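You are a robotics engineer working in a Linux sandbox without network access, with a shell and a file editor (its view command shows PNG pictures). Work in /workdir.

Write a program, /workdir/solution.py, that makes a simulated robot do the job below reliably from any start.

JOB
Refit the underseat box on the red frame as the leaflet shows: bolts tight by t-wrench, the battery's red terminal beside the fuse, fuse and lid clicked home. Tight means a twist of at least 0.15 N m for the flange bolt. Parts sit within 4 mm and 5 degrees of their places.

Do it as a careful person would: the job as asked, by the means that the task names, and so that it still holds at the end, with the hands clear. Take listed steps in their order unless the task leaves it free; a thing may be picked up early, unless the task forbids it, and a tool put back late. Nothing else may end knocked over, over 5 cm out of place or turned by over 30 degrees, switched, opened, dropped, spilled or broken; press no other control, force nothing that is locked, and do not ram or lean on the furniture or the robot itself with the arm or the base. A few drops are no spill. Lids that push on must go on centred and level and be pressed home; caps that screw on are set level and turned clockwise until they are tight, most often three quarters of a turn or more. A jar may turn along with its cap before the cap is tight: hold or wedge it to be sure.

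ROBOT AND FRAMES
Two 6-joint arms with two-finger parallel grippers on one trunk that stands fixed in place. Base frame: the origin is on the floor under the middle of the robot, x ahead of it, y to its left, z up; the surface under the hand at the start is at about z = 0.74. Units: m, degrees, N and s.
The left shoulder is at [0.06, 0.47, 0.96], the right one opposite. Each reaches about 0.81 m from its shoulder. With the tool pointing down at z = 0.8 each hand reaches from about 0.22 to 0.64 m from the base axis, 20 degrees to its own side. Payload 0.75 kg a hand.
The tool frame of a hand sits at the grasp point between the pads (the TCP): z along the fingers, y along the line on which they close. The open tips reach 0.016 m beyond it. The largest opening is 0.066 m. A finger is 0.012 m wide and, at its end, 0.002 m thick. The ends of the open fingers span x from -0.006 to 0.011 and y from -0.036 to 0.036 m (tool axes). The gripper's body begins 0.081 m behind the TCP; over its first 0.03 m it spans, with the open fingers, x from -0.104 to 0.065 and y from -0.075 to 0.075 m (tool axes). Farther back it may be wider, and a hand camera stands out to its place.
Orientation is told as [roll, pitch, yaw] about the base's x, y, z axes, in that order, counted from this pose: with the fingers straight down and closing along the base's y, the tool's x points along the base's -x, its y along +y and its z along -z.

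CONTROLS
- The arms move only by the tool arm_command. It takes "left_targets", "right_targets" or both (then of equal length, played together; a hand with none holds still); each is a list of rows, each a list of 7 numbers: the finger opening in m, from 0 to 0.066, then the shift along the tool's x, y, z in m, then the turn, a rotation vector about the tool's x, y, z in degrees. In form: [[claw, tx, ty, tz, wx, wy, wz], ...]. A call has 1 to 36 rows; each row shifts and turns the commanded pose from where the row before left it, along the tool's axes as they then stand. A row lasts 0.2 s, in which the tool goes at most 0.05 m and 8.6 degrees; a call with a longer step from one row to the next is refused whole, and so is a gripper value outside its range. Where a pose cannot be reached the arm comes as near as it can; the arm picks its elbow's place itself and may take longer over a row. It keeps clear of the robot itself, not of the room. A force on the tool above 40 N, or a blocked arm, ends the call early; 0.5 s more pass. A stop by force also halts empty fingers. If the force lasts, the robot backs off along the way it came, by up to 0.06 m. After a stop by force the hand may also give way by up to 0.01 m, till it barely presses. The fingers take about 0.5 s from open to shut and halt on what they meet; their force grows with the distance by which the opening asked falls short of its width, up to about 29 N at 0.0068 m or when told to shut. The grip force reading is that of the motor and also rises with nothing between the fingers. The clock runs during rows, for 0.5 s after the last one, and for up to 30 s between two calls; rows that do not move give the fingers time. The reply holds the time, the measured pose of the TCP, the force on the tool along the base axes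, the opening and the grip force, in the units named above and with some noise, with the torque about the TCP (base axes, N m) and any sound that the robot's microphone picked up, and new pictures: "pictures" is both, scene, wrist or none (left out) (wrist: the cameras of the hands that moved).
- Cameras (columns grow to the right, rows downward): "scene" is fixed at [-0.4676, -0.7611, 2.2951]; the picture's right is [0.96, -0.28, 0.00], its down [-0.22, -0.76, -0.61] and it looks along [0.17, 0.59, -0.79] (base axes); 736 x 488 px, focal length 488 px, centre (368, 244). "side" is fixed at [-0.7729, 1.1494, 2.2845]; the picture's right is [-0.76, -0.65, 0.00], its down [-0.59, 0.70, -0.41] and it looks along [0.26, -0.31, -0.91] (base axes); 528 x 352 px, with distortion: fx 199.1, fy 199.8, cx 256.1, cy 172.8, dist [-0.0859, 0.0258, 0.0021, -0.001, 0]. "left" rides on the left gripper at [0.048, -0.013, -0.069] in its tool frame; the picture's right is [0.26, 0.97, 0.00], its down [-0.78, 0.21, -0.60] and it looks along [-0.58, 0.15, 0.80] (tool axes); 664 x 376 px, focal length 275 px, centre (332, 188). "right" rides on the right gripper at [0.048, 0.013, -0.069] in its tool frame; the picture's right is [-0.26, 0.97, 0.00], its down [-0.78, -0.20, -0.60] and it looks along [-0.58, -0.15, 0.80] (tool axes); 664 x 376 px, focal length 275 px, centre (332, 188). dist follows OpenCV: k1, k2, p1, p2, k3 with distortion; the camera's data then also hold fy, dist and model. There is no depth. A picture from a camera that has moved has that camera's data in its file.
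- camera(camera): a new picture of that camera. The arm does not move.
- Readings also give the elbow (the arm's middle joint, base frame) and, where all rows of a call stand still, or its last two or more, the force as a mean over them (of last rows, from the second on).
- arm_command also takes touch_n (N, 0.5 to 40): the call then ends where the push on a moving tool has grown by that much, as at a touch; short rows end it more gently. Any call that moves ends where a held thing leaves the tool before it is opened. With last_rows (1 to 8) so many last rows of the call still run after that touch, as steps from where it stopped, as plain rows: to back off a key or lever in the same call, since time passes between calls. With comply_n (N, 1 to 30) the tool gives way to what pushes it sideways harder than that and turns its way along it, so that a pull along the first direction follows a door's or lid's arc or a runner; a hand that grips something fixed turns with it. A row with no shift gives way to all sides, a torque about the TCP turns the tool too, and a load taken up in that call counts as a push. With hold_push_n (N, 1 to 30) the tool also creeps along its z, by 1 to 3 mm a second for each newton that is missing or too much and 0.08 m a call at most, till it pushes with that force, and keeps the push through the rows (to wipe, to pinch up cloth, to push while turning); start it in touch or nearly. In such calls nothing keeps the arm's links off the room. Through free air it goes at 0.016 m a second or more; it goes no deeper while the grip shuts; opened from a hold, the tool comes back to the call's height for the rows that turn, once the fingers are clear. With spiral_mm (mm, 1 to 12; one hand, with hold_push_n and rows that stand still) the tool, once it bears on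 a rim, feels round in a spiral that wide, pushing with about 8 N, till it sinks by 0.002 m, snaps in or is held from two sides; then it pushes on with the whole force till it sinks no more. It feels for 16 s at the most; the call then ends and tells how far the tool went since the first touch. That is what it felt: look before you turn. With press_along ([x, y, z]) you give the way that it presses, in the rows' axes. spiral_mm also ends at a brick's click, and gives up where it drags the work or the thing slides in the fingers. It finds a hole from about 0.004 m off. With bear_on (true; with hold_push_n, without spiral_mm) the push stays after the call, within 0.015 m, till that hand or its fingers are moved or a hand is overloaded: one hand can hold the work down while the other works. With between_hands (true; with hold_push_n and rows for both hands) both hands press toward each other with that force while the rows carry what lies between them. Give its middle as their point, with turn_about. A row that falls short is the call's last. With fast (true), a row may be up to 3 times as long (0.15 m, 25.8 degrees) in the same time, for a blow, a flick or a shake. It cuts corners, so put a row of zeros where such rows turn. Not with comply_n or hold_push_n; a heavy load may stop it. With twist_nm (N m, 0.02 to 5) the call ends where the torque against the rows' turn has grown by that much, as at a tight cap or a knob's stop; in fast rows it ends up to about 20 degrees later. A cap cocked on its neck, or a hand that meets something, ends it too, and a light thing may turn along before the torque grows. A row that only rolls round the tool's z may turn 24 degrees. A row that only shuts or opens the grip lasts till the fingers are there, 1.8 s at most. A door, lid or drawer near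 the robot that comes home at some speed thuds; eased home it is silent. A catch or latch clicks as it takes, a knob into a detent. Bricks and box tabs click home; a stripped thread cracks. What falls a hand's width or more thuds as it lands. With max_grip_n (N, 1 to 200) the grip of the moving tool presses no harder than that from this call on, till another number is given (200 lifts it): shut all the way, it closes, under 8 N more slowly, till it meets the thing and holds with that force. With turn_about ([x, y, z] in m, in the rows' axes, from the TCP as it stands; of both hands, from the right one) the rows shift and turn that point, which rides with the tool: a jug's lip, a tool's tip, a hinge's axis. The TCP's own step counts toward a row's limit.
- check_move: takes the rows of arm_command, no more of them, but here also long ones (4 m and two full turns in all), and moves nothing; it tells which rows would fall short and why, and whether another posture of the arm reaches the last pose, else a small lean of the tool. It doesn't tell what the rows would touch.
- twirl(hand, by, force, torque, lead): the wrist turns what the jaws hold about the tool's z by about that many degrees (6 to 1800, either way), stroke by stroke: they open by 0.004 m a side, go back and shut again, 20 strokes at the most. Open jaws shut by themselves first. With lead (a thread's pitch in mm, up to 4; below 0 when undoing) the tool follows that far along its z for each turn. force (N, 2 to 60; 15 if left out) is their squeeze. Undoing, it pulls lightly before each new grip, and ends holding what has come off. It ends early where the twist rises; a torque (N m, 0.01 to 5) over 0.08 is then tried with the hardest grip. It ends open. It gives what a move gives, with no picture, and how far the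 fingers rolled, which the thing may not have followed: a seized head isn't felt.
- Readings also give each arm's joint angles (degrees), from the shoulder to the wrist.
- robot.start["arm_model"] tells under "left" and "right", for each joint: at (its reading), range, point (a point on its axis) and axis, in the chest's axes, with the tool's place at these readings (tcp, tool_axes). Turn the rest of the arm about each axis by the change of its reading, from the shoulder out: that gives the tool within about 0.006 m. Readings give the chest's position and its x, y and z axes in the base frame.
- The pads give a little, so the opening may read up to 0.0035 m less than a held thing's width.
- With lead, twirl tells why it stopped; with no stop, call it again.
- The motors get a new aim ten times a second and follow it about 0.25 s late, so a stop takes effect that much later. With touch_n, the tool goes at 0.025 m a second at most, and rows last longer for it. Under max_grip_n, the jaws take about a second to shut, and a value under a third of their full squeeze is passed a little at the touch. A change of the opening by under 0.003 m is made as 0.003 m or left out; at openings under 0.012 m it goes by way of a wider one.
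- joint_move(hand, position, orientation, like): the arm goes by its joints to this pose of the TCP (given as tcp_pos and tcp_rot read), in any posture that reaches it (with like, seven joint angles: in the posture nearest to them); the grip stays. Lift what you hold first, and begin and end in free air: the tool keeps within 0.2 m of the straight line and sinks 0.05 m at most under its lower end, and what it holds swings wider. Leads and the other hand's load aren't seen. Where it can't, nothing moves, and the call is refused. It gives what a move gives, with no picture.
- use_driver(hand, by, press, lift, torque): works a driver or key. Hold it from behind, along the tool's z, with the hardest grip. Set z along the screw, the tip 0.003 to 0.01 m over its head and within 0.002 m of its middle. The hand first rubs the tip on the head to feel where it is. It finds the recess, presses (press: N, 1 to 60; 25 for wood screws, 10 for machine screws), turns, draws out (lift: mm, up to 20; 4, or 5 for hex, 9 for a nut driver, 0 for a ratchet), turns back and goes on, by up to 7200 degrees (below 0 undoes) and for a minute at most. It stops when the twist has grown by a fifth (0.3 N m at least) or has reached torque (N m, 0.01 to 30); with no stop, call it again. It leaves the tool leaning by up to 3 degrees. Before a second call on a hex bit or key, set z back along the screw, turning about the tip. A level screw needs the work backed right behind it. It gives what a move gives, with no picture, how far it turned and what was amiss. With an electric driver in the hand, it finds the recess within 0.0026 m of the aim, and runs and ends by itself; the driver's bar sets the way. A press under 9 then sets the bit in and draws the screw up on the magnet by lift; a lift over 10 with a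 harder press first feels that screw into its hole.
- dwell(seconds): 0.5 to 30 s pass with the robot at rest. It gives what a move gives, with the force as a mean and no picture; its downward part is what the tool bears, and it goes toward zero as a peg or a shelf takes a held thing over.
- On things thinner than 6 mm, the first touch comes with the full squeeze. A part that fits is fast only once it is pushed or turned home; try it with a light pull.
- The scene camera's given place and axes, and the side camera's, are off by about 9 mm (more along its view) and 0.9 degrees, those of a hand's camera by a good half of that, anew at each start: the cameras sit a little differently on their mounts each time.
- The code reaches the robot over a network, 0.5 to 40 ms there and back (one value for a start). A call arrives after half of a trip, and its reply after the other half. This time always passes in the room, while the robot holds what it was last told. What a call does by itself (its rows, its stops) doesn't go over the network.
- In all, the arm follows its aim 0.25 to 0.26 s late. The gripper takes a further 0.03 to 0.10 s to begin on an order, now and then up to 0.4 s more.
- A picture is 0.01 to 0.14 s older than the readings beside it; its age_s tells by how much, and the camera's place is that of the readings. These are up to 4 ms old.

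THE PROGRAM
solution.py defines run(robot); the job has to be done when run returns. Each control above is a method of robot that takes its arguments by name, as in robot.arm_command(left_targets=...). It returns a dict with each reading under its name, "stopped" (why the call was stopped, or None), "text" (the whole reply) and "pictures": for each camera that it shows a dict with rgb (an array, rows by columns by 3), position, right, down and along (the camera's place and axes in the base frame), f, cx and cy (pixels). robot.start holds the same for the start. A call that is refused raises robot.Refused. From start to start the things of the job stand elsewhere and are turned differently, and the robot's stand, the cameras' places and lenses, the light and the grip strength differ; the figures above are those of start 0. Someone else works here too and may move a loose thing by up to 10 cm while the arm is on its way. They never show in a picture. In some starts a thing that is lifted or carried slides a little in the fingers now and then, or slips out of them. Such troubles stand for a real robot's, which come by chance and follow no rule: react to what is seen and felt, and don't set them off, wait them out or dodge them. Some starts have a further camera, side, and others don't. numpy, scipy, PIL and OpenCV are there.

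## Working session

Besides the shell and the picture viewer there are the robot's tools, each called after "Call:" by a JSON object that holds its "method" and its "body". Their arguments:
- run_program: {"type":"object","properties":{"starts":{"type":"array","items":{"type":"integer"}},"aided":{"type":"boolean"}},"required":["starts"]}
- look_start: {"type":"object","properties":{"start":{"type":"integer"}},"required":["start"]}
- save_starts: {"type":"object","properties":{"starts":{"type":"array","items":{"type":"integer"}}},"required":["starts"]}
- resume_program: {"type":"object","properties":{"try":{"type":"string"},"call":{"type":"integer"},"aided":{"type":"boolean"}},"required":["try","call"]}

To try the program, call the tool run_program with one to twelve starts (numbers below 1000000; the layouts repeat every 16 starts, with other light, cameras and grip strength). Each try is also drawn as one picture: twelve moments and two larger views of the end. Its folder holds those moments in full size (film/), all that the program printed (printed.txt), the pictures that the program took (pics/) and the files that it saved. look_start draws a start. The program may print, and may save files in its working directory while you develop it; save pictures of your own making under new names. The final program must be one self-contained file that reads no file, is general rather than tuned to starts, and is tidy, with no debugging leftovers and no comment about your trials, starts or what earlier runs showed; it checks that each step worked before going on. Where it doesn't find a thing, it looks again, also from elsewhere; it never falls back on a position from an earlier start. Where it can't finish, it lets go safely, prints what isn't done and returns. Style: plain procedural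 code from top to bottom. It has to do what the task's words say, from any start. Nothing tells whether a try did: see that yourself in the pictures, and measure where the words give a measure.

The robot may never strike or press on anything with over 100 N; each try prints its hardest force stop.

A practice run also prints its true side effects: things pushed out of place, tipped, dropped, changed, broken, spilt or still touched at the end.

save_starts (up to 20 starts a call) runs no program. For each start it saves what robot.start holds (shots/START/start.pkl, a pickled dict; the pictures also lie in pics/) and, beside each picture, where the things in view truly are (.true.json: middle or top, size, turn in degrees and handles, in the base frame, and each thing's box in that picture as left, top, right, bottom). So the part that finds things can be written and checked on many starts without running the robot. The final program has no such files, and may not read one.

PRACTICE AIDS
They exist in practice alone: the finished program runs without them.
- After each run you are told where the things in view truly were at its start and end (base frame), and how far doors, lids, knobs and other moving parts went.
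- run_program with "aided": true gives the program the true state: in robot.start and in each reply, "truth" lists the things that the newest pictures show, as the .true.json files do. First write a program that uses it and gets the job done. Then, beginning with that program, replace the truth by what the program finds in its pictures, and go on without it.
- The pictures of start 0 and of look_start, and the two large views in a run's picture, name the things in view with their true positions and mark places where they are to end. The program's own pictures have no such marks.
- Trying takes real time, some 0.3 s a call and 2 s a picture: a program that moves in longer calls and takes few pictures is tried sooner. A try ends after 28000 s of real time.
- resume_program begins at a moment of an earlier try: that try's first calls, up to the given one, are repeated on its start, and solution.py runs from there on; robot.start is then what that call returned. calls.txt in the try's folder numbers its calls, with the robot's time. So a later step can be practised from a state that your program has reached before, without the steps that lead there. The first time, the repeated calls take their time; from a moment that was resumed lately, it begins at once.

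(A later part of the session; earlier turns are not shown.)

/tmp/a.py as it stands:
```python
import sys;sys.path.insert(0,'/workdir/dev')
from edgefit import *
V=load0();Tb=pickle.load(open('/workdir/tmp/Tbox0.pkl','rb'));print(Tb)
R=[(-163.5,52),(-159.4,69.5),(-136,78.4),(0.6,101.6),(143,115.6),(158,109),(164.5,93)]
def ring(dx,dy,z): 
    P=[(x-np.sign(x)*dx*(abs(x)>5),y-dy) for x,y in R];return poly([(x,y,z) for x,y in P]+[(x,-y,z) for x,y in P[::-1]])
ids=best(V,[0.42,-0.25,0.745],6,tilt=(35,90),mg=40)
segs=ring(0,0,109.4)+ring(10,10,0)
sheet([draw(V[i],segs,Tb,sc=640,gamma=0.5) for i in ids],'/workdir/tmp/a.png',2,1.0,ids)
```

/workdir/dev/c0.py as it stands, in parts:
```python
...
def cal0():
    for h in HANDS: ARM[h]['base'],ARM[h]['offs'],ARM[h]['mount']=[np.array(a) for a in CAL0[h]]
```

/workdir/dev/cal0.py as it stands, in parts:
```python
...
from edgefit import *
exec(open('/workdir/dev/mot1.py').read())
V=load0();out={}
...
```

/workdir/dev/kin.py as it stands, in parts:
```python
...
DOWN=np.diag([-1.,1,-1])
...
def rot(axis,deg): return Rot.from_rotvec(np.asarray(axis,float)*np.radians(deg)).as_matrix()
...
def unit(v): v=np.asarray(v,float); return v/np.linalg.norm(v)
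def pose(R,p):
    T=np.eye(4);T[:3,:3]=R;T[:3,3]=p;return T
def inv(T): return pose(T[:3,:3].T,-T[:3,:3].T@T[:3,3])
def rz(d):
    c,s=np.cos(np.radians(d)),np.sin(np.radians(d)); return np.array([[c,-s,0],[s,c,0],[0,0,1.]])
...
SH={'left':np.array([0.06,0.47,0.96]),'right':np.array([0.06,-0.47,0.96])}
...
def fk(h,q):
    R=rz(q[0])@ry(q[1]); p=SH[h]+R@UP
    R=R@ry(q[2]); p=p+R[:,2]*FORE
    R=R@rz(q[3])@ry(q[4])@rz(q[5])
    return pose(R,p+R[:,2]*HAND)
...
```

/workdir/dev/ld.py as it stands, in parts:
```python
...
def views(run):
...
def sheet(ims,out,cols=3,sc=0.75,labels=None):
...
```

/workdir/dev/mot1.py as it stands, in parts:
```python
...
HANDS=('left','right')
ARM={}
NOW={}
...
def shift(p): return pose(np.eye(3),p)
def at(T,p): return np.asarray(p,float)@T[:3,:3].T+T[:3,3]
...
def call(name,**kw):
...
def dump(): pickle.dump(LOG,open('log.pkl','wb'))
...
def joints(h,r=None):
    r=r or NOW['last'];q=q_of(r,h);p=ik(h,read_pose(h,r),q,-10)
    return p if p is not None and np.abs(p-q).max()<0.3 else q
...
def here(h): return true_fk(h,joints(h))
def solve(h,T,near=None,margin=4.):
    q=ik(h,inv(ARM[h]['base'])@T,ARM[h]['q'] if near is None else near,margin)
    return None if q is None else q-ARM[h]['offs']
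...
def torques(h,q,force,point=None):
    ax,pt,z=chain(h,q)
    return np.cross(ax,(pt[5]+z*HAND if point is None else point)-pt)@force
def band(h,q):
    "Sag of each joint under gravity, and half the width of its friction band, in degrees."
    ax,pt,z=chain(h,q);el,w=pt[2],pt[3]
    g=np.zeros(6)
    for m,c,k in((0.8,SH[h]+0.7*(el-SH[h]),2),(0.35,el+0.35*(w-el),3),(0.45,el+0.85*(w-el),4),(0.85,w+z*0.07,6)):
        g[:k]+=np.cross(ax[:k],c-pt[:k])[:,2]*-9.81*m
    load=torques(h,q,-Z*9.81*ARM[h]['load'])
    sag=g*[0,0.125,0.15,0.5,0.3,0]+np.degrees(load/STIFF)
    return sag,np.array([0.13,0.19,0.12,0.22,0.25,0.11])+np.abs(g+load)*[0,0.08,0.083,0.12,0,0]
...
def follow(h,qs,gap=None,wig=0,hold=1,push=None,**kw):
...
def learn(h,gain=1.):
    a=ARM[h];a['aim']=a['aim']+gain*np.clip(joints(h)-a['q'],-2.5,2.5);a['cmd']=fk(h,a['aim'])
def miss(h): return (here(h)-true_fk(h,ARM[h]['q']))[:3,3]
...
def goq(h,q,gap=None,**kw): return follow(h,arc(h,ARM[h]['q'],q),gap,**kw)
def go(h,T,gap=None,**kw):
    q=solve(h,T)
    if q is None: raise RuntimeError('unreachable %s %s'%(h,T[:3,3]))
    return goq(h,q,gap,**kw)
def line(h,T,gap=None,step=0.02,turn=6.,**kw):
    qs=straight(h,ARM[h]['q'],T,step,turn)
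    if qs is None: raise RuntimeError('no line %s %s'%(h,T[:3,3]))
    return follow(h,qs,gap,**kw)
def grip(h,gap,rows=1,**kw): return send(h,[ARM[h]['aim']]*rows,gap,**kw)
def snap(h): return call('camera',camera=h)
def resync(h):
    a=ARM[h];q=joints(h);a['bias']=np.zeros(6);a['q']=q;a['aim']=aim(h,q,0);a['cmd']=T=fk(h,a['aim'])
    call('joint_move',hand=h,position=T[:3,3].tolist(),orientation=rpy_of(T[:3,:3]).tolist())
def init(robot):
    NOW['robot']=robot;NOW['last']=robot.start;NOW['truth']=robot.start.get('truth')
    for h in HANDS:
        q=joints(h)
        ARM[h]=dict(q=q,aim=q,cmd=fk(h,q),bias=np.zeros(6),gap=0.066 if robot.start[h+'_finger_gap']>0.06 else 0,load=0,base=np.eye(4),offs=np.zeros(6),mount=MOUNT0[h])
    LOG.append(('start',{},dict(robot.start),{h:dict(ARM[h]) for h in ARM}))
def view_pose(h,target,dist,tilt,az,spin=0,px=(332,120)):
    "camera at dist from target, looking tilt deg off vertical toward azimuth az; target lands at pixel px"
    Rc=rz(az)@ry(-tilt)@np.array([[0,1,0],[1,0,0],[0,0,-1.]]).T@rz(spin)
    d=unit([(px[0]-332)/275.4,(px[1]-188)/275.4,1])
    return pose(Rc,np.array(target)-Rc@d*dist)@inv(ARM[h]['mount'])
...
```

View /workdir/tmp/b.png

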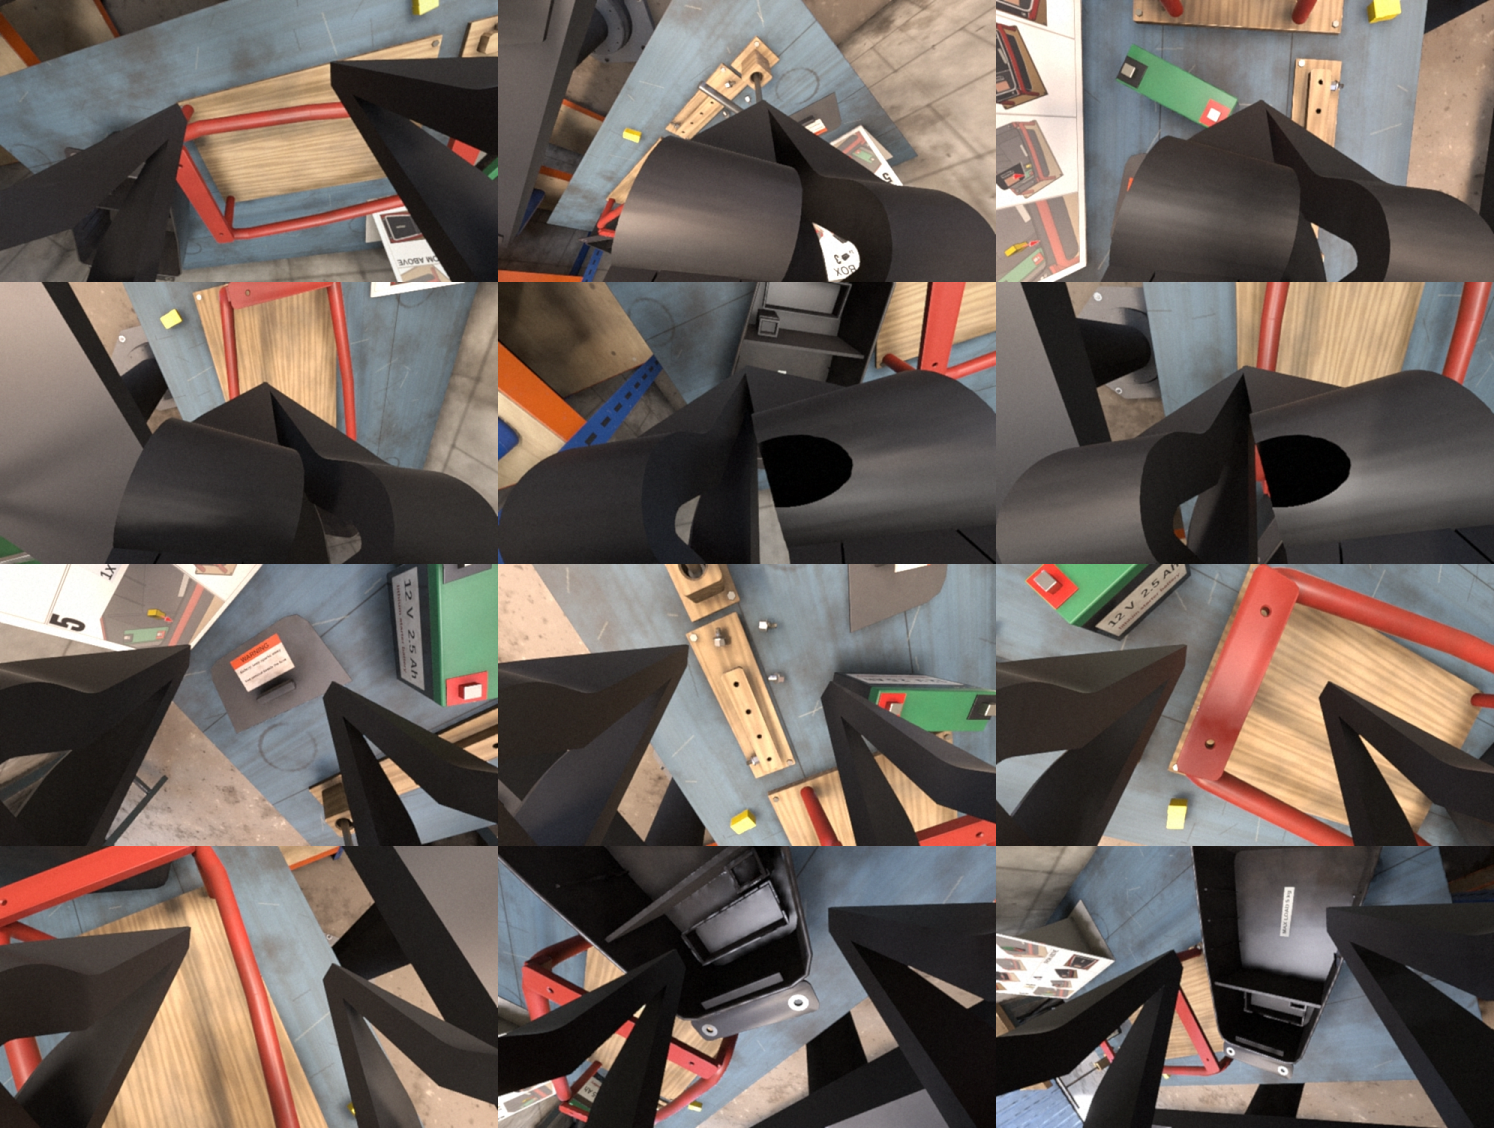

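```bash
cd /workdir && python - <<'E'
s=open('dev/mot1.py').read()
s=s.replace("load=torques(h,q,-Z*9.81*ARM[h]['load'])","load=torques(h,q,-Z*9.81*ARM[h]['load'],at(fk(h,q),ARM[h]['com']))")
s=s.replace("load=0,base","load=0,com=np.zeros(3),base")
s+='''
def frame(z,y,p):
    z=unit(z);y=unit(y-z*(z@y));return pose(np.c_[np.cross(y,z),y,z],p)
def show(tag,h):
    r=NOW['last'];print(tag,'t',r['t'],'tcp',(here(h)[:3,3]*1000).round(1),'miss',(miss(h)*1000).round(1),'dq',(joints(h)-ARM[h]['q']).round(2),'F',r[h+'_wrist_force'],'M',r[h+'_ft_torque'],'gap',r[h+'_finger_gap'],r[h+'_finger_force'])
def tell(*names):
    for t in NOW['truth'] or []:
        if any(n in t['name'] for n in names): print('   truth',t['name'],t['centre'],t['yaw'],t['tilt'],t.get('foot_top_z'))
def look(h,eye,target,spin=0,px=(332,130)):
    d=np.array(target,float)-eye
    return view_pose(h,target,np.linalg.norm(d),np.degrees(np.arctan2(np.hypot(d[0],d[1]),-d[2])),np.degrees(np.arctan2(d[1],d[0])),spin,px)
np.set_printoptions(suppress=True,linewidth=200)
'''
open('dev/mot1.py','w').write(s)
E
cat > dev/mk.sh <<'E'
#!/bin/bash
cd /workdir; cat dev/kin.py dev/mot1.py dev/c0.py dev/$1.py > solution.py; python -c "import ast;ast.parse(open('solution.py').read())"
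E
chmod +x dev/mk.sh
cat > dev/e5.py <<'E'
def wall_grip(x,lean,flip,depth=0.028):
    a=np.radians(5.6);t=np.array([np.cos(a),-np.sin(a),0]);n=np.array([-np.sin(a),-np.cos(a),0])
    d=np.radians(4.5);u=Z*np.cos(d)+n*np.sin(d);n=n*np.cos(d)-Z*np.sin(d)
    z=-(u*np.cos(np.radians(lean))+t*np.sin(np.radians(lean)))
    rim=np.array([x,-(0.0996+x*0.098),0.1094])
    return frame(z,n*flip,rim-u*(depth-0.016*np.cos(np.radians(lean))))
B0=pose(rz(-29.2),[0.5469,-0.3218,0.74])
B1=pose(rz(-90),[0.4938,0.0475,0.753])
def run(robot):
    init(robot);cal0()
    try:
        for h in HANDS: resync(h)
        h='right'
        G=wall_grip(0.025,LEAN,FLIP)
        go(h,shift([0,0,0.07])@B0@G,gap=0.03);learn(h,0.3)
        go('left',LOOK)
        line(h,B0@G);show('at',h);snap(h)
        grip(h,0,2);show('shut',h);snap(h)
        for m in(0.1,0.2,0.3):
            ARM[h]['load']=m;ARM[h]['com']=at(inv(G),[-0.01,0,0.04])
            line(h,shift([0,0,m*0.1])@B0@G,step=0.005);show('lift',h);snap(h);tell('box')
        line(h,shift([0,0,0.16])@B0@G);show('up',h);snap(h);tell('box')
        call('dwell',seconds=3);show('dwell',h);snap('left');tell('box');snap(h);snap('scene')
    finally: dump()
LEAN=25;FLIP=1
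E
cat > /tmp/t.py <<'E'
exec(open('/workdir/solution.py').read())
import pickle
class R: start=pickle.load(open('/workdir/shots/0/start.pkl','rb'))
init(R);cal0()
for lean in(0,10,20,25,30,40):
  for flip in(1,-1):
    G=wall_grip(0.025,lean,flip)
    print(lean,flip,[None if q is None else q.round() for q in[solve('right',shift([0,0,z])@B@G) for B,z in((B0,0),(B0,.16),(B1,.14),(B1,0))]])
print(solve('left',look('left',[0.4,0.2,1.0],[0.55,-0.32,0.9])))
E
dev/mk.sh e5; python /tmp/t.py
```

```text
0 1 [array([   6.,   29.,   93.,    2.,   55., -143.]), array([   6.,   19.,   76.,    1.,   81., -141.]), None, array([ 58.,  59.,  33.,  -6.,  85., -27.])]
0 -1 [array([ 6., 29., 93.,  2., 55., 37.]), array([ 6., 19., 76.,  1., 81., 39.]), None, array([ 58.,  59.,  33.,  -6.,  85., 153.])]
10 1 [array([   3.,   34.,   85.,    8.,   67., -148.]), array([   3.,   25.,   68.,    7.,   92., -144.]), array([ 57.,  50.,  25.,  -2.,  94., -29.]), array([ 57.,  49.,  54.,  -1.,  65., -30.])]
10 -1 [array([ 3., 34., 85.,  8., 67., 32.]), array([ 3., 25., 68.,  7., 92., 36.]), array([ 57.,  50.,  25.,  -2.,  94., 151.]), array([ 57.,  49.,  54.,  -1.,  65., 150.])]
20 1 [array([   1.,   40.,   76.,   13.,   78., -151.]), array([   1.,   32.,   58.,   13.,  103., -145.]), array([ 55.,  37.,  50.,   4.,  72., -32.]), array([ 55.,  43.,  68.,   6.,  50., -36.])]
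20 -1 [array([ 1., 40., 76., 13., 78., 29.]), array([  1.,  32.,  58.,  13., 103.,  35.]), array([ 55.,  37.,  50.,   4.,  72., 148.]), array([ 55.,  43.,  68.,   6.,  50., 144.])]
25 1 [array([  -0.,   43.,   71.,   15.,   84., -152.]), array([  -0.,   35.,   54.,   16.,  108., -144.]), array([ 54.,  34.,  58.,   8.,  64., -35.]), array([ 54.,  41.,  73.,  11.,  43., -41.])]
25 -1 [array([-0., 43., 71., 15., 84., 28.]), array([ -0.,  35.,  54.,  16., 108.,  36.]), array([ 54.,  34.,  58.,   8.,  64., 145.]), array([ 54.,  41.,  73.,  11.,  43., 139.])]
30 1 [array([  -1.,   46.,   66.,   17.,   90., -152.]), array([  -1.,   39.,   49.,   19.,  114., -144.]), array([ 53.,  31.,  65.,  12.,  57., -39.]), array([ 53.,  39.,  78.,  18.,  36., -47.])]
30 -1 [array([-1., 46., 66., 17., 90., 28.]), array([ -1.,  39.,  49.,  19., 114.,  36.]), array([ 53.,  31.,  65.,  12.,  57., 141.]), array([ 53.,  39.,  78.,  18.,  36., 133.])]
40 1 [array([  -2.,   54.,   56.,   21.,  102., -152.]), None, array([ 51.,  26.,  76.,  24.,  44., -50.]), array([ 51.,  37.,  86.,  41.,  26., -70.])]
40 -1 [array([ -2.,  54.,  56.,  21., 102.,  28.]), None, array([ 51.,  26.,  76.,  24.,  44., 130.]), array([ 51.,  37.,  86.,  41.,  26., 110.])]
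[-36.23350343  12.36255755  77.949447   -28.42793513  58.19704425  62.25715453]
```

```bash
cd /workdir && sed -i 's/^LEAN=25;FLIP=1/LEAN=20;FLIP=1/' dev/e5.py && sed -i "s/go('left',LOOK)/go('left',look('left',[0.4,0.1,1.03],[0.55,-0.32,0.88]))/" dev/e5.py && dev/mk.sh e5
```

```text
(no output)
```

Call:
{"method": "run_program", "body": {"starts": [0], "aided": true}}

```text
start 0: the program ran to its end; ended at 24 s after 20 calls; force stops 0; side effects: seat tub is still touched; picture: runs/014_start0/film.png
truly, at the start (base frame, m): underseat box middle [0.55, -0.319, 0.795], turned -29.0 degrees; slim battery middle [0.544, 0.352, 0.787], turned -114.0 degrees; flange bolt middle [0.442, 0.474, 0.747], turned -140.0 degrees; flange bolt middle [0.388, 0.484, 0.755], turned -108.0 degrees; flange bolt middle [0.429, 0.415, 0.747], turned 37.0 degrees; fuse block middle [0.307, 0.223, 0.748], turned -166.0 degrees; battery lid middle [0.597, 0.506, 0.749], turned 169.0 degrees; short t-wrench middle [0.395, 0.54, 0.83], turned 0.0 degrees; leaflet middle [0.794, 0.387, 0.873], turned -88.0 degrees
truly, at the end (base frame, m): underseat box middle [0.545, -0.317, 0.938], turned -27.0 degrees; slim battery middle [0.544, 0.352, 0.787], turned -114.0 degrees; fuse block middle [0.307, 0.223, 0.748], turned -166.0 degrees; battery lid middle [0.597, 0.506, 0.749], turned 169.0 degrees; coolant bottle middle [0.382, -0.657, 1.059], turned 176.0 degrees; lid middle [0.382, -0.657, 1.163], turned 176.0 degrees; lid middle [0.243, -0.661, 1.121], turned 177.0 degrees
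at t 12.3 tcp [ 520.4 -421.6  838.5] miss [0.9 0.6 2.1] dq [ 0.03 -0.17 -0.14  0.09  0.08  0.19] F [1.7, -0.3, 0.1] M [0.04, 0.12, 0.01] gap 0.0301 0.1
   [6 camera] taken
shut t 13.4 tcp [ 520.4 -421.8  838.5] miss [0.9 0.4 2.1] dq [ 0.02 -0.18 -0.13  0.08  0.07  0.46] F [3.1, -0.1, -0.2] M [-0.11, 0.38, 0.02] gap 0.0028 29.2
   [8 camera] taken
lift t 15.0 tcp [ 518.6 -422.1  842.1] miss [-0.9  0.1 -4.4] dq [ 0.05  0.55 -0.02 -0.07 -0.05  0.32] F [5.0, 0.3, -6.5] M [-0.46, 0.08, 0.07] gap 0.0028 29.0
   [10 camera] taken
   truth underseat box [0.548, -0.32, 0.797] -29.0 1 [0.739, 0.854]
lift t 16.4 tcp [ 519.6 -420.   851.7] miss [ 0.1  2.3 -4.8] dq [-0.02  0.99 -0.56  0.73  0.4   0.23] F [10.7, 0.1, -7.9] M [-0.39, 0.24, 0.04] gap 0.0035 29.0
   [12 camera] taken
   truth underseat box [0.547, -0.319, 0.801] -28.0 4 [0.737, 0.865]
lift t 17.9 tcp [ 519.8 -419.3  862.7] miss [ 0.2  3.  -3.7] dq [-0.04  0.84 -0.47  0.96  0.34  0.07] F [8.7, -0.8, -7.1] M [-0.73, 0.31, 0.14] gap 0.0038 29.0
   [14 camera] taken
   truth underseat box [0.545, -0.32, 0.808] -27.0 6 [0.738, 0.877]
up t 20.3 tcp [ 520.6 -416.9  992.1] miss [ 1.1  5.3 -4.3] dq [ 0.14  0.84 -0.27  1.29  0.05  0.36] F [17.3, -0.7, -2.6] M [-0.68, 0.35, 0.07] gap 0.0038 28.9
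   [16 camera] taken
   truth underseat box [0.545, -0.317, 0.938] -27.0 6 [0.869, 1.006]
dwell t 23.8 tcp [ 520.4 -417.1  992.1] miss [ 0.9  5.1 -4.3] dq [ 0.11  0.77 -0.14  1.31 -0.01  0.42] F [14.4, 0.4, -4.0] M [-0.66, 0.3, 0.08] gap 0.0038 29.6
   [18 camera] taken
   truth underseat box [0.545, -0.317, 0.938] -27.0 6 [0.869, 1.006]
   [19 camera] taken
   [20 camera] taken
```

```bash
cd /workdir && cat > dev/sh.py <<'E'
from ld import *
run=sys.argv[1]
import glob
run=glob.glob('/workdir/runs/%03d_*'%int(run))[0].split('/')[-1] if run.isdigit() else run
V=views(run)
sel=sys.argv[2] if len(sys.argv)>2 else ':'
if ':' in sel: V=eval('V[%s]'%sel)
else: V=[v for c in sel.split(',') for v in V if v['call']==int(c)]
cols=int(sys.argv[3]) if len(sys.argv)>3 else 3
sc=float(sys.argv[4]) if len(sys.argv)>4 else 0.75
crop=eval(sys.argv[5]) if len(sys.argv)>5 else (0,664,0,376)
sheet([(255*(v['rgb'][crop[2]:crop[3],crop[0]:crop[1]]/255)**0.7).astype(np.uint8) for v in V],'/workdir/tmp/a.png',cols,sc,['%d %s'%(v['call'],v['h'][0]) for v in V])
E
cd dev; python sh.py 14 6,8,16,18 2 1
```

```text
(no output)
```

View /workdir/tmp/a.png

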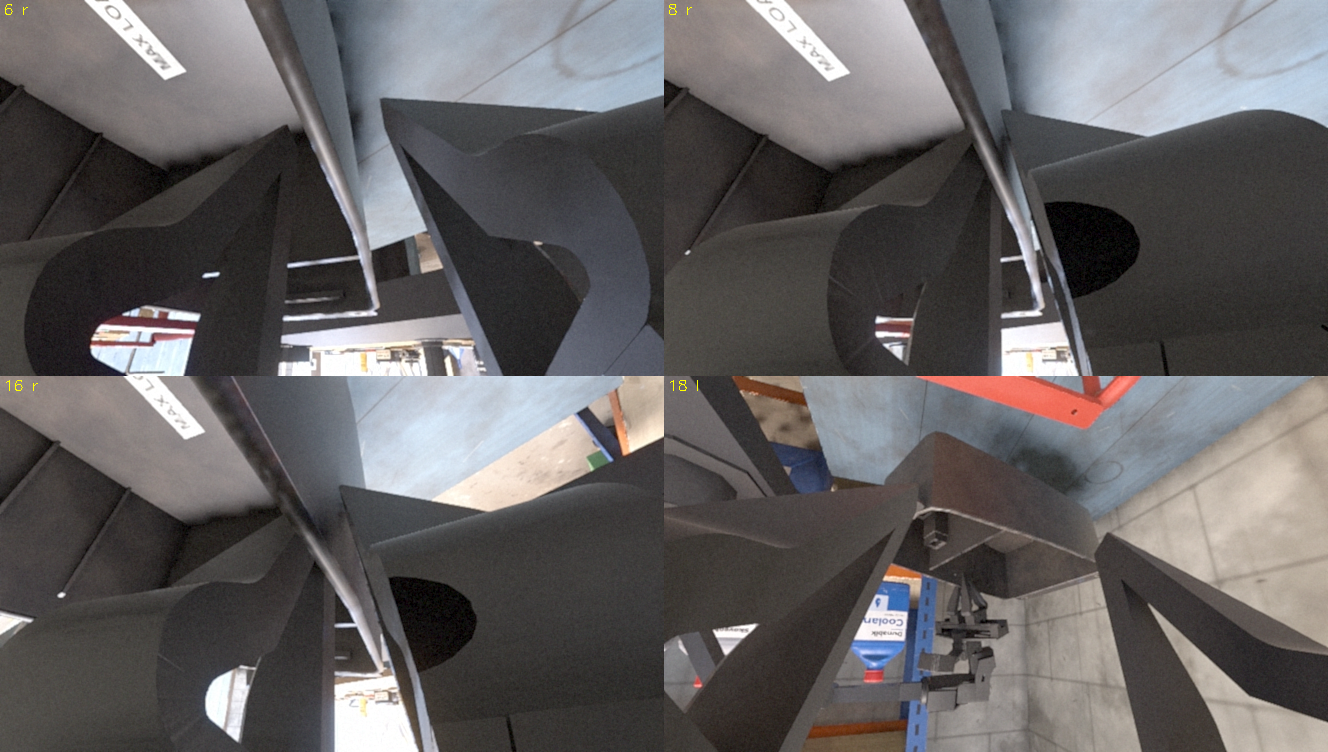

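```bash
cd /workdir && python - <<'E'
s=open('dev/e5.py').read()
i=s.index('def run')
open('dev/bx.py','w').write(s[:i])
E
cat > dev/mk.sh <<'E'
#!/bin/bash
cd /workdir; f=""; for a in "$@"; do f="$f dev/$a.py"; done; cat dev/kin.py dev/mot1.py dev/c0.py $f > solution.py; python -c "import ast;ast.parse(open('solution.py').read())"
E
cat > dev/e6.py <<'E'
def run(robot):
    init(robot);cal0()
    try:
        for h in HANDS: resync(h)
        h='right'
        G=wall_grip(0.02,20,1)
        go(h,shift([0,0,0.07])@B0@G,gap=0.03);learn(h,0.3)
        go('left',look('left',[0.42,0.36,1.03],[0.5,0.15,0.86]))
        snap('left')
        line(h,B0@G);show('at',h)
        grip(h,0,2);show('shut',h)
        ARM[h]['load']=0.5;ARM[h]['com']=at(inv(G),[-0.01,0,0.04])
        p=G[:3,3];G=shift(p)@pose(rot(X,4),[0,0,0])@shift(-p)@G
        line(h,shift([0,0,0.03])@B0@G,step=0.005);show('lift',h);tell('box')
        line(h,shift([0,0,0.15])@B0@G);show('up',h);snap(h);tell('box')
        line(h,shift([0,0,0.135])@B1@G,step=0.025,turn=5);show('over',h);snap('left');tell('box')
        for z in(0.1,0.07,0.04,0.025,0.015,0.008):
            line(h,shift([0,0,z])@B1@G,step=0.008);show('z%g'%z,h);snap('left');tell('box')
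        snap(h)
        ARM[h]['load']=0
        ARM[h]['q']=joints(h)
        follow(h,[ARM[h]['q']],gap=0.012);show('open',h);snap('left');tell('box');snap(h)
        line(h,shift([0,0,0.06])@here(h),gap=0.012);snap('left');tell('box')
        go(h,look(h,[0.42,-0.2,1.0],[0.49,-0.13,0.86]),gap=0.066);snap(h)
        for y,h in((-0.134,'right'),(0.229,'left')):
            for x in((0.408,0.578) if y<0 else (0.445,0.545)):
                d=unit([x-0.06,y-SH[h][1],0])
                go(h,look(h,np.array([x,y,0.98])-d*0.06,[x,y,0.86]));snap(h)
    finally: dump()
E
dev/mk.sh bx e6
```

```text
(no output)
```

Call:
{"method": "run_program", "body": {"starts": [0], "aided": true}}

```text
start 0: the program crashed; ended at 39 s after 34 calls; force stops 0; side effects: none; picture: runs/015_start0/film.png
truly, at the start (base frame, m): underseat box middle [0.55, -0.319, 0.795], turned -29.0 degrees; slim battery middle [0.544, 0.352, 0.787], turned -114.0 degrees; flange bolt middle [0.442, 0.474, 0.747], turned -140.0 degrees; flange bolt middle [0.388, 0.484, 0.755], turned -108.0 degrees; flange bolt middle [0.429, 0.415, 0.747], turned 37.0 degrees; fuse block middle [0.307, 0.223, 0.748], turned -166.0 degrees; battery lid middle [0.597, 0.506, 0.749], turned 169.0 degrees; short t-wrench middle [0.395, 0.54, 0.83], turned 0.0 degrees; leaflet middle [0.794, 0.387, 0.873], turned -88.0 degrees
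truly, at the end (base frame, m): underseat box middle [0.496, 0.05, 0.809], turned -90.0 degrees; slim battery middle [0.544, 0.352, 0.787], turned -114.0 degrees; fuse block middle [0.307, 0.223, 0.748], turned -166.0 degrees; battery lid middle [0.597, 0.506, 0.749], turned 169.0 degrees; short t-wrench middle [0.395, 0.54, 0.83], turned 0.0 degrees; leaflet middle [0.794, 0.387, 0.873], turned -88.0 degrees
[5.2 1.1 0.5] dq [ 0.01  0.3  -0.43 -1.22 -0.74  0.02] F [-4.2, -5.0, -8.6] M [0.0, 0.25, -0.04] gap 0.0042 29.4
   [14 camera] taken
   truth underseat box [0.499, 0.053, 0.9] -87.0 3 [0.834, 0.967]
z0.07 t 26.5 tcp [396.3  28.6 920.7] miss [3.  1.2 1.2] dq [ 0.07  0.05 -0.14 -0.83 -0.68  0.25] F [-4.2, -6.7, -8.4] M [0.08, 0.55, -0.06] gap 0.0042 28.8
   [16 camera] taken
   truth underseat box [0.496, 0.05, 0.867] -88.0 7 [0.785, 0.949]
z0.04 t 28.3 tcp [395.7  28.7 890.7] miss [2.5 1.3 1.2] dq [ 0.19 -0.03 -0.   -1.15 -0.78  1.25] F [-6.6, -9.1, -7.5] M [0.05, 0.39, -0.22] gap 0.0042 29.1
   [18 camera] taken
   truth underseat box [0.497, 0.047, 0.838] -89.0 7 [0.756, 0.92]
z0.025 t 29.6 tcp [394.7  29.1 877.4] miss [1.5 1.7 2.9] dq [ 0.24  0.01 -0.52 -1.02  0.07  1.35] F [-5.4, -6.5, -4.5] M [0.38, 0.36, -0.2] gap 0.0035 28.8
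   [20 camera] taken
   truth underseat box [0.498, 0.047, 0.83] -90.0 6 [0.756, 0.905]
z0.015 t 31.0 tcp [393.8  28.9 866.9] miss [0.6 1.5 2.4] dq [ 0.33 -0.07 -0.28 -1.16 -0.07  1.3 ] F [-8.2, -12.0, -5.3] M [0.47, 0.29, -0.21] gap 0.0032 28.9
   [22 camera] taken
   truth underseat box [0.498, 0.048, 0.823] -90.0 4 [0.752, 0.893]
z0.008 t 32.1 tcp [393.7  29.5 859.5] miss [0.5 2.1 2.1] dq [ 0.31  0.03 -0.4  -0.95 -0.03  1.3 ] F [-1.3, 0.8, -3.6] M [-0.27, 0.52, -0.23] gap 0.0032 29.2
   [24 camera] taken
   truth underseat box [0.498, 0.049, 0.816] -90.0 3 [0.752, 0.88]
   [25 camera] taken
open t 33.3 tcp [396.6  28.8 860.7] miss [ 2.9 -0.7  1.2] dq [-0.22 -0.06 -0.04 -0.18 -0.24 -0.42] F [1.3, 2.0, -4.0] M [0.24, -0.26, 0.07] gap 0.0119 0.1
   [27 camera] taken
   truth underseat box [0.496, 0.049, 0.81] -90.0 0 [0.754, 0.866]
   [28 camera] taken
   [30 camera] taken
   truth underseat box [0.496, 0.05, 0.809] -90.0 0 [0.754, 0.864]
   [32 camera] taken
   [34 camera] taken
Traceback (most recent call last):
  File "solution.py", line 248, in run
    go(h,look(h,np.array([x,y,0.98])-d*0.06,[x,y,0.86]));snap(h)
    ~~^^^^^^^^^^^^^^^^^^^^^^^^^^^^^^^^^^^^^^^^^^^^^^^^^^
  File "solution.py", line 173, in go
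    if q is None: raise RuntimeError('unreachable %s %s'%(h,T[:3,3]))
                  ^^^^^^^^^^^^^^^^^^^^^^^^^^^^^^^^^^^^^^^^^^^^^^^^^^^
RuntimeError: unreachable right [ 0.57191663 -0.13513113  0.91604277]
```

```bash
cd /workdir/dev; head -20 ../runs/015_start0/printed.txt; python sh.py 15 : 3 0.75
```

```text
   [5 camera] taken
at t 12.2 tcp [ 516. -419.  841.] miss [0.6 0.4 4.6] dq [-0.01 -0.46 -0.13  0.13  0.34  0.14] F [-9.0, -0.1, -0.3] M [0.01, -0.3, -0.1] gap 0.0301 0.1
shut t 13.3 tcp [ 516.5 -419.3  840.9] miss [1.1 0.1 4.5] dq [-0.02 -0.43 -0.2   0.06  0.28  0.43] F [9.5, 0.9, 3.4] M [-0.15, 0.49, 0.06] gap 0.0028 28.7
lift t 15.7 tcp [ 515.2 -410.8  866.4] miss [-0.2  8.6 -0.1] dq [-0.06  0.42  0.01  2.8   0.31  0.45] F [-2.8, 0.4, -9.2] M [-0.58, 0.01, -0.08] gap 0.0042 29.3
   truth underseat box [0.548, -0.31, 0.818] -28.0 1 [0.76, 0.876]
up t 18.0 tcp [ 515.8 -409.9  988.8] miss [0.4 9.5 2.4] dq [ 0.05  0.14 -0.05  2.8   0.04  0.19] F [5.3, 0.0, -6.0] M [-0.6, 0.41, 0.08] gap 0.0042 28.8
   [10 camera] taken
   truth underseat box [0.547, -0.308, 0.941] -27.0 1 [0.882, 1.0]
over t 22.8 tcp [397.6  28.9 988. ] miss [4.3 1.5 3.5] dq [ 0.16  0.1  -0.62 -1.36 -0.52  0.16] F [-3.8, -6.2, -9.1] M [-0.01, 0.45, 0.05] gap 0.0042 29.0
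   [12 camera] taken
   truth underseat box [0.499, 0.054, 0.938] -87.0 3 [0.874, 1.003]
z0.1 t 24.7 tcp [398.5  28.5 949.9] miss [5.2 1.1 0.5] dq [ 0.01  0.3  -0.43 -1.22 -0.74  0.02] F [-4.2, -5.0, -8.6] M [0.0, 0.25, -0.04] gap 0.0042 29.4
   [14 camera] taken
   truth underseat box [0.499, 0.053, 0.9] -87.0 3 [0.834, 0.967]
z0.07 t 26.5 tcp [396.3  28.6 920.7] miss [3.  1.2 1.2] dq [ 0.07  0.05 -0.14 -0.83 -0.68  0.25] F [-4.2, -6.7, -8.4] M [0.08, 0.55, -0.06] gap 0.0042 28.8
   [16 camera] taken
   truth underseat box [0.496, 0.05, 0.867] -88.0 7 [0.785, 0.949]
z0.04 t 28.3 tcp [395.7  28.7 890.7] miss [2.5 1.3 1.2] dq [ 0.19 -0.03 -0.   -1.15 -0.78  1.25] F [-6.6, -9.1, -7.5] M [0.05, 0.39, -0.22] gap 0.0042 29.1
   [18 camera] taken
   truth underseat box [0.497, 0.047, 0.838] -89.0 7 [0.756, 0.92]
```

View /workdir/tmp/a.png

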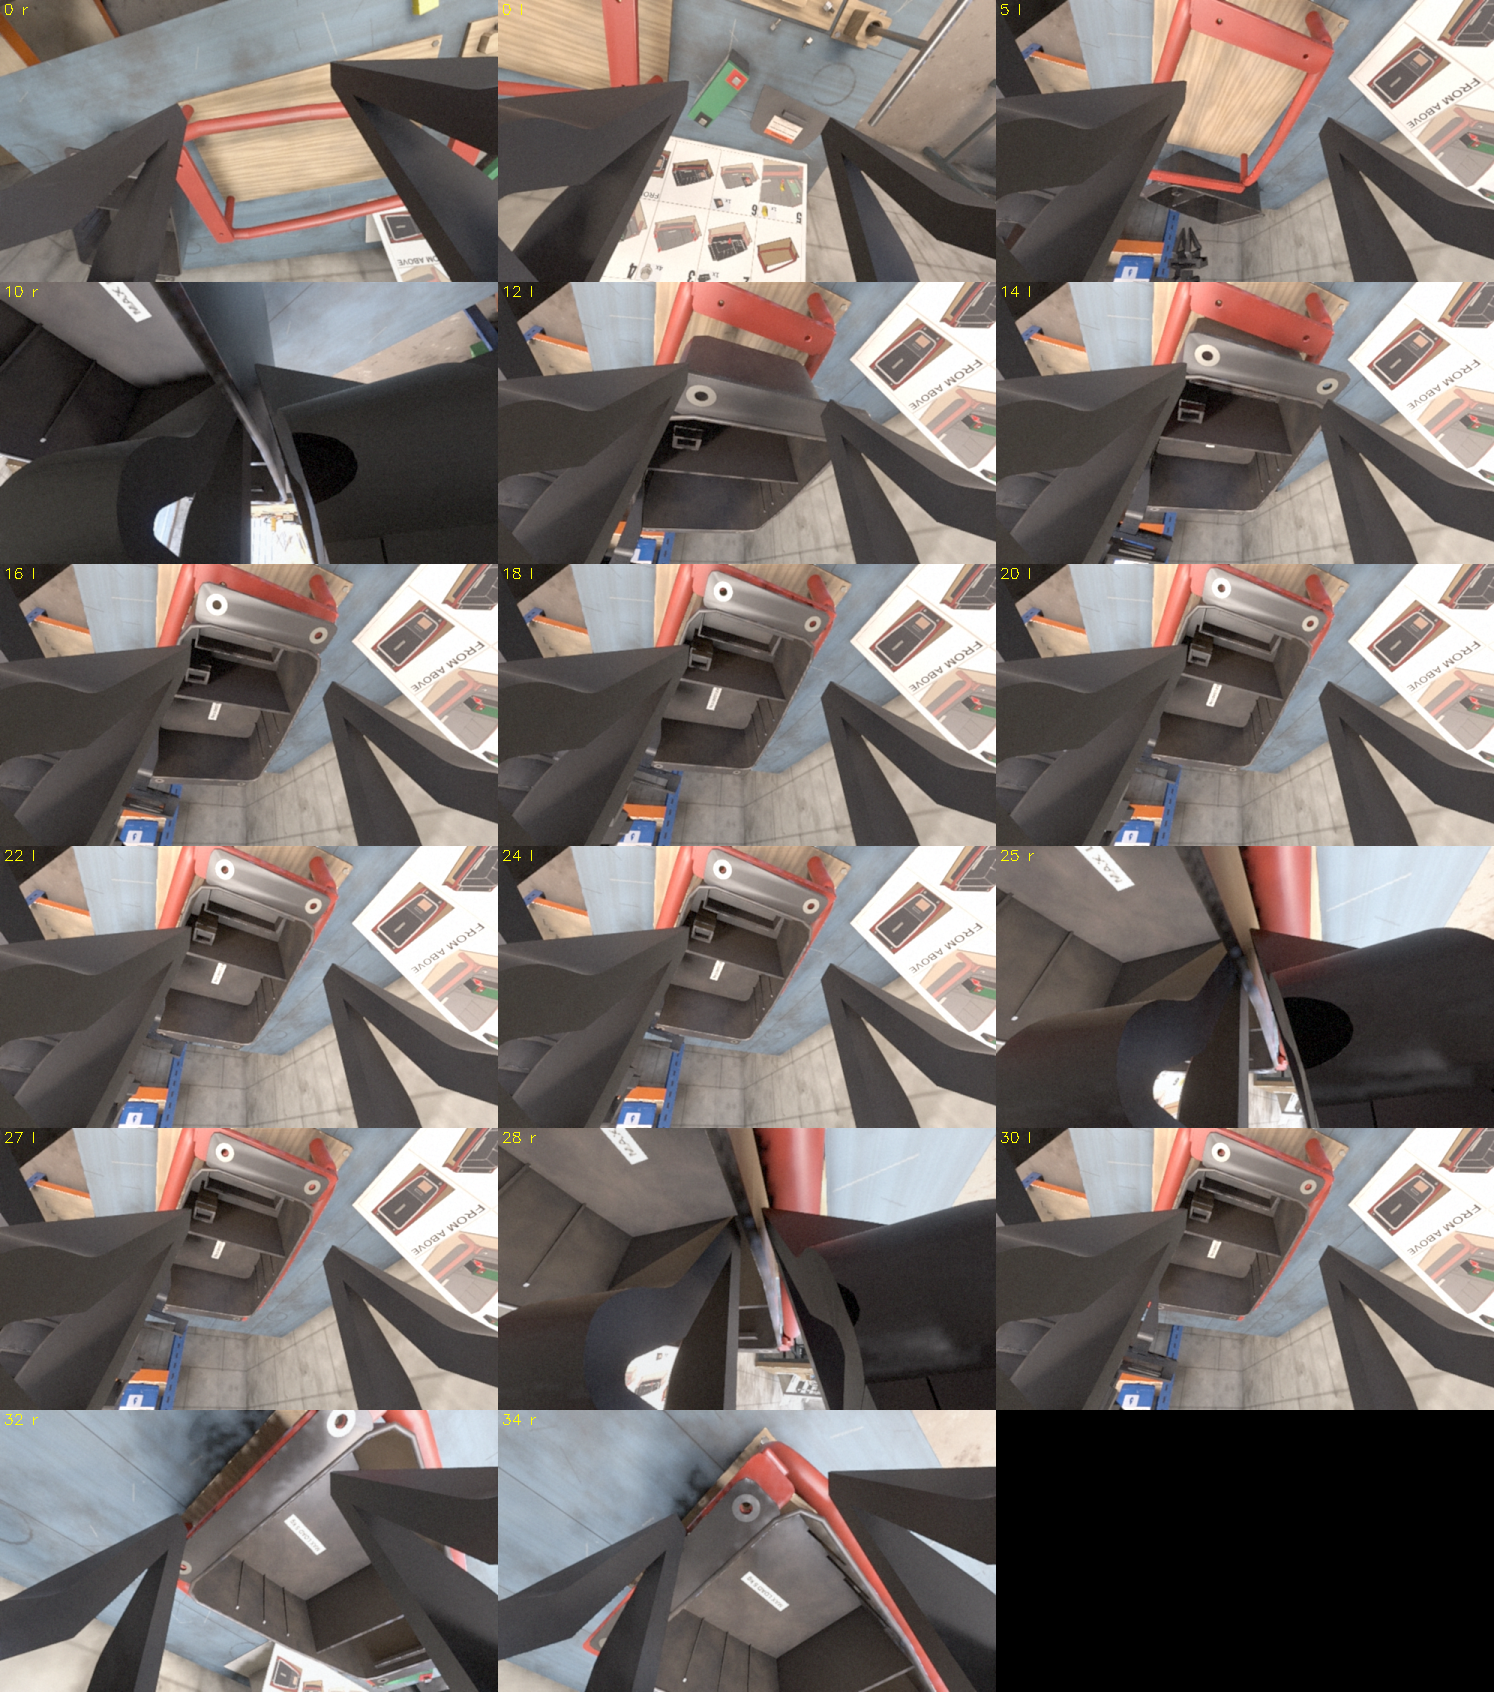

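```bash
cd /workdir; cut -c1-150 runs/015_start0/calls.txt | tail -12
cat >> dev/mot1.py <<'E'
def peek(h,target,dist,tilt,daz=0,px=(345,120),floor=None):
    "look at target from the shoulder's side"
    az=np.degrees(np.arctan2(*(np.array(target)-SH[h])[1::-1]))+daz
    for t in np.arange(tilt,tilt+60,5):
        for sp in(15*(1 if h=='left' else -1),):
            T=view_pose(h,target,dist,t,az,sp,px);q=solve(h,T)
            if q is not None and (floor is None or T[2,3]>floor):
                goq(h,q,gap=0.066);learn(h,0.2);return snap(h)
    print('no view',target)
E
cat > dev/e7.py <<'E'
def run(robot):
    init(robot);cal0()
    try:
        for h in HANDS: resync(h)
        for y,h in((-0.134,'right'),(0.229,'left')):
            for x in((0.408,0.578) if y<0 else (0.445,0.545)):
                for d in(-30,30): peek(h,[x,y,0.864],0.125,0,d,floor=0.89)
        h='left'
        go(h,pose(DOWN,[0.42,0.35,0.98]))
        for d in(-40,0,25):peek(h,[0.43,0.41,0.746],0.16,0,d)
        for d in(-30,0,25):peek(h,[0.43,0.41,0.746],0.115,-10,d)
        go(h,pose(DOWN,[0.35,0.35,0.98]))
        for eye in([0.27,0.45,0.95],[0.3,0.4,0.92],[0.27,0.47,0.86],[0.33,0.42,0.86]):
            try: go(h,look(h,eye,[0.395,0.537,0.84],15,(345,150)));snap(h)
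            except RuntimeError as e: print(e)
    finally: dump()
E
dev/mk.sh e7
```

```text
23 32.1 s arm_command
24 32.1 s camera
25 32.2 s camera
26 33.3 s arm_command
27 33.3 s camera
28 33.4 s camera
29 35.1 s arm_command
30 35.1 s camera
31 37.3 s arm_command
32 37.3 s camera
33 38.8 s arm_command
34 38.8 s camera
```

Call:
{"method": "resume_program", "body": {"try": "015_start0", "call": 31, "aided": true}}

```text
start 0: the program ran to its end; ended at 87 s after 40 calls; force stops 3, the hardest at 48 N; side effects: none; picture: runs/016_start0/film.png
truly, at the start (base frame, m): underseat box middle [0.55, -0.319, 0.795], turned -29.0 degrees; slim battery middle [0.544, 0.352, 0.787], turned -114.0 degrees; flange bolt middle [0.442, 0.474, 0.747], turned -140.0 degrees; flange bolt middle [0.388, 0.484, 0.755], turned -108.0 degrees; flange bolt middle [0.429, 0.415, 0.747], turned 37.0 degrees; fuse block middle [0.307, 0.223, 0.748], turned -166.0 degrees; battery lid middle [0.597, 0.506, 0.749], turned 169.0 degrees; short t-wrench middle [0.395, 0.54, 0.83], turned 0.0 degrees; leaflet middle [0.794, 0.387, 0.873], turned -88.0 degrees
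truly, at the end (base frame, m): underseat box middle [0.496, 0.05, 0.809], turned -90.0 degrees; slim battery middle [0.54, 0.32, 0.787], turned -143.0 degrees; fuse block middle [0.307, 0.223, 0.748], turned -166.0 degrees; battery lid middle [0.597, 0.506, 0.749], turned 169.0 degrees; short t-wrench middle [0.394, 0.54, 0.83], turned -6.0 degrees; leaflet middle [0.794, 0.387, 0.873], turned -88.0 degrees
   [4 camera] taken
   [6 camera] taken
   [8 camera] taken
   [10 camera] taken
   [12 camera] taken
   [14 camera] taken
   [16 camera] taken
   [18 camera] taken
   [21 camera] taken
   [22 arm_command] stops so far: 1, the hardest at 40 N
   [22 arm_command] stopped in row 3 (left hand): the force on the tool passed its limit at 40 N (the readings are from after the stop); the commanded pose is now the measured one
!! stopped in row 3 (left hand): the force on the tool passed its limit at 40 N (the readings are from after the stop); the commanded pose is now the measured one
   [23 camera] taken
   [24 arm_command] stops so far: 1, the hardest at 40 N
   [25 camera] taken
   [26 arm_command] stops so far: 2, the hardest at 48 N
   [26 arm_command] stopped in row 9 (left hand): the force on the tool passed its limit at 48 N (the readings are from after the stop); the commanded pose is now the measured one
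!! stopped in row 9 (left hand): the force on the tool passed its limit at 48 N (the readings are from after the stop); the commanded pose is now the measured one
   [27 camera] taken
   [28 arm_command] stops so far: 3, the hardest at 48 N
   [28 arm_command] stopped in row 5 (left hand): the force on the tool passed its limit at 40 N (the readings are from after the stop); the commanded pose is now the measured one
!! stopped in row 5 (left hand): the force on the tool passed its limit at 40 N (the readings are from after the stop); the commanded pose is now the measured one
   [29 camera] taken
   [30 arm_command] stops so far: 3, the hardest at 48 N
   [31 camera] taken
   [32 arm_command] stops so far: 3, the hardest at 48 N
   [33 arm_command] stops so far: 3, the hardest at 48 N
   [34 camera] taken
   [35 arm_command] stops so far: 3, the hardest at 48 N
   [36 camera] taken
   [37 arm_command] stops so far: 3, the hardest at 48 N
   [38 camera] taken
   [39 arm_command] stops so far: 3, the hardest at 48 N
   [40 camera] taken
```

```bash
cd /workdir/dev; python sh.py 16 : 3 0.75
```

```text
(no output)
```

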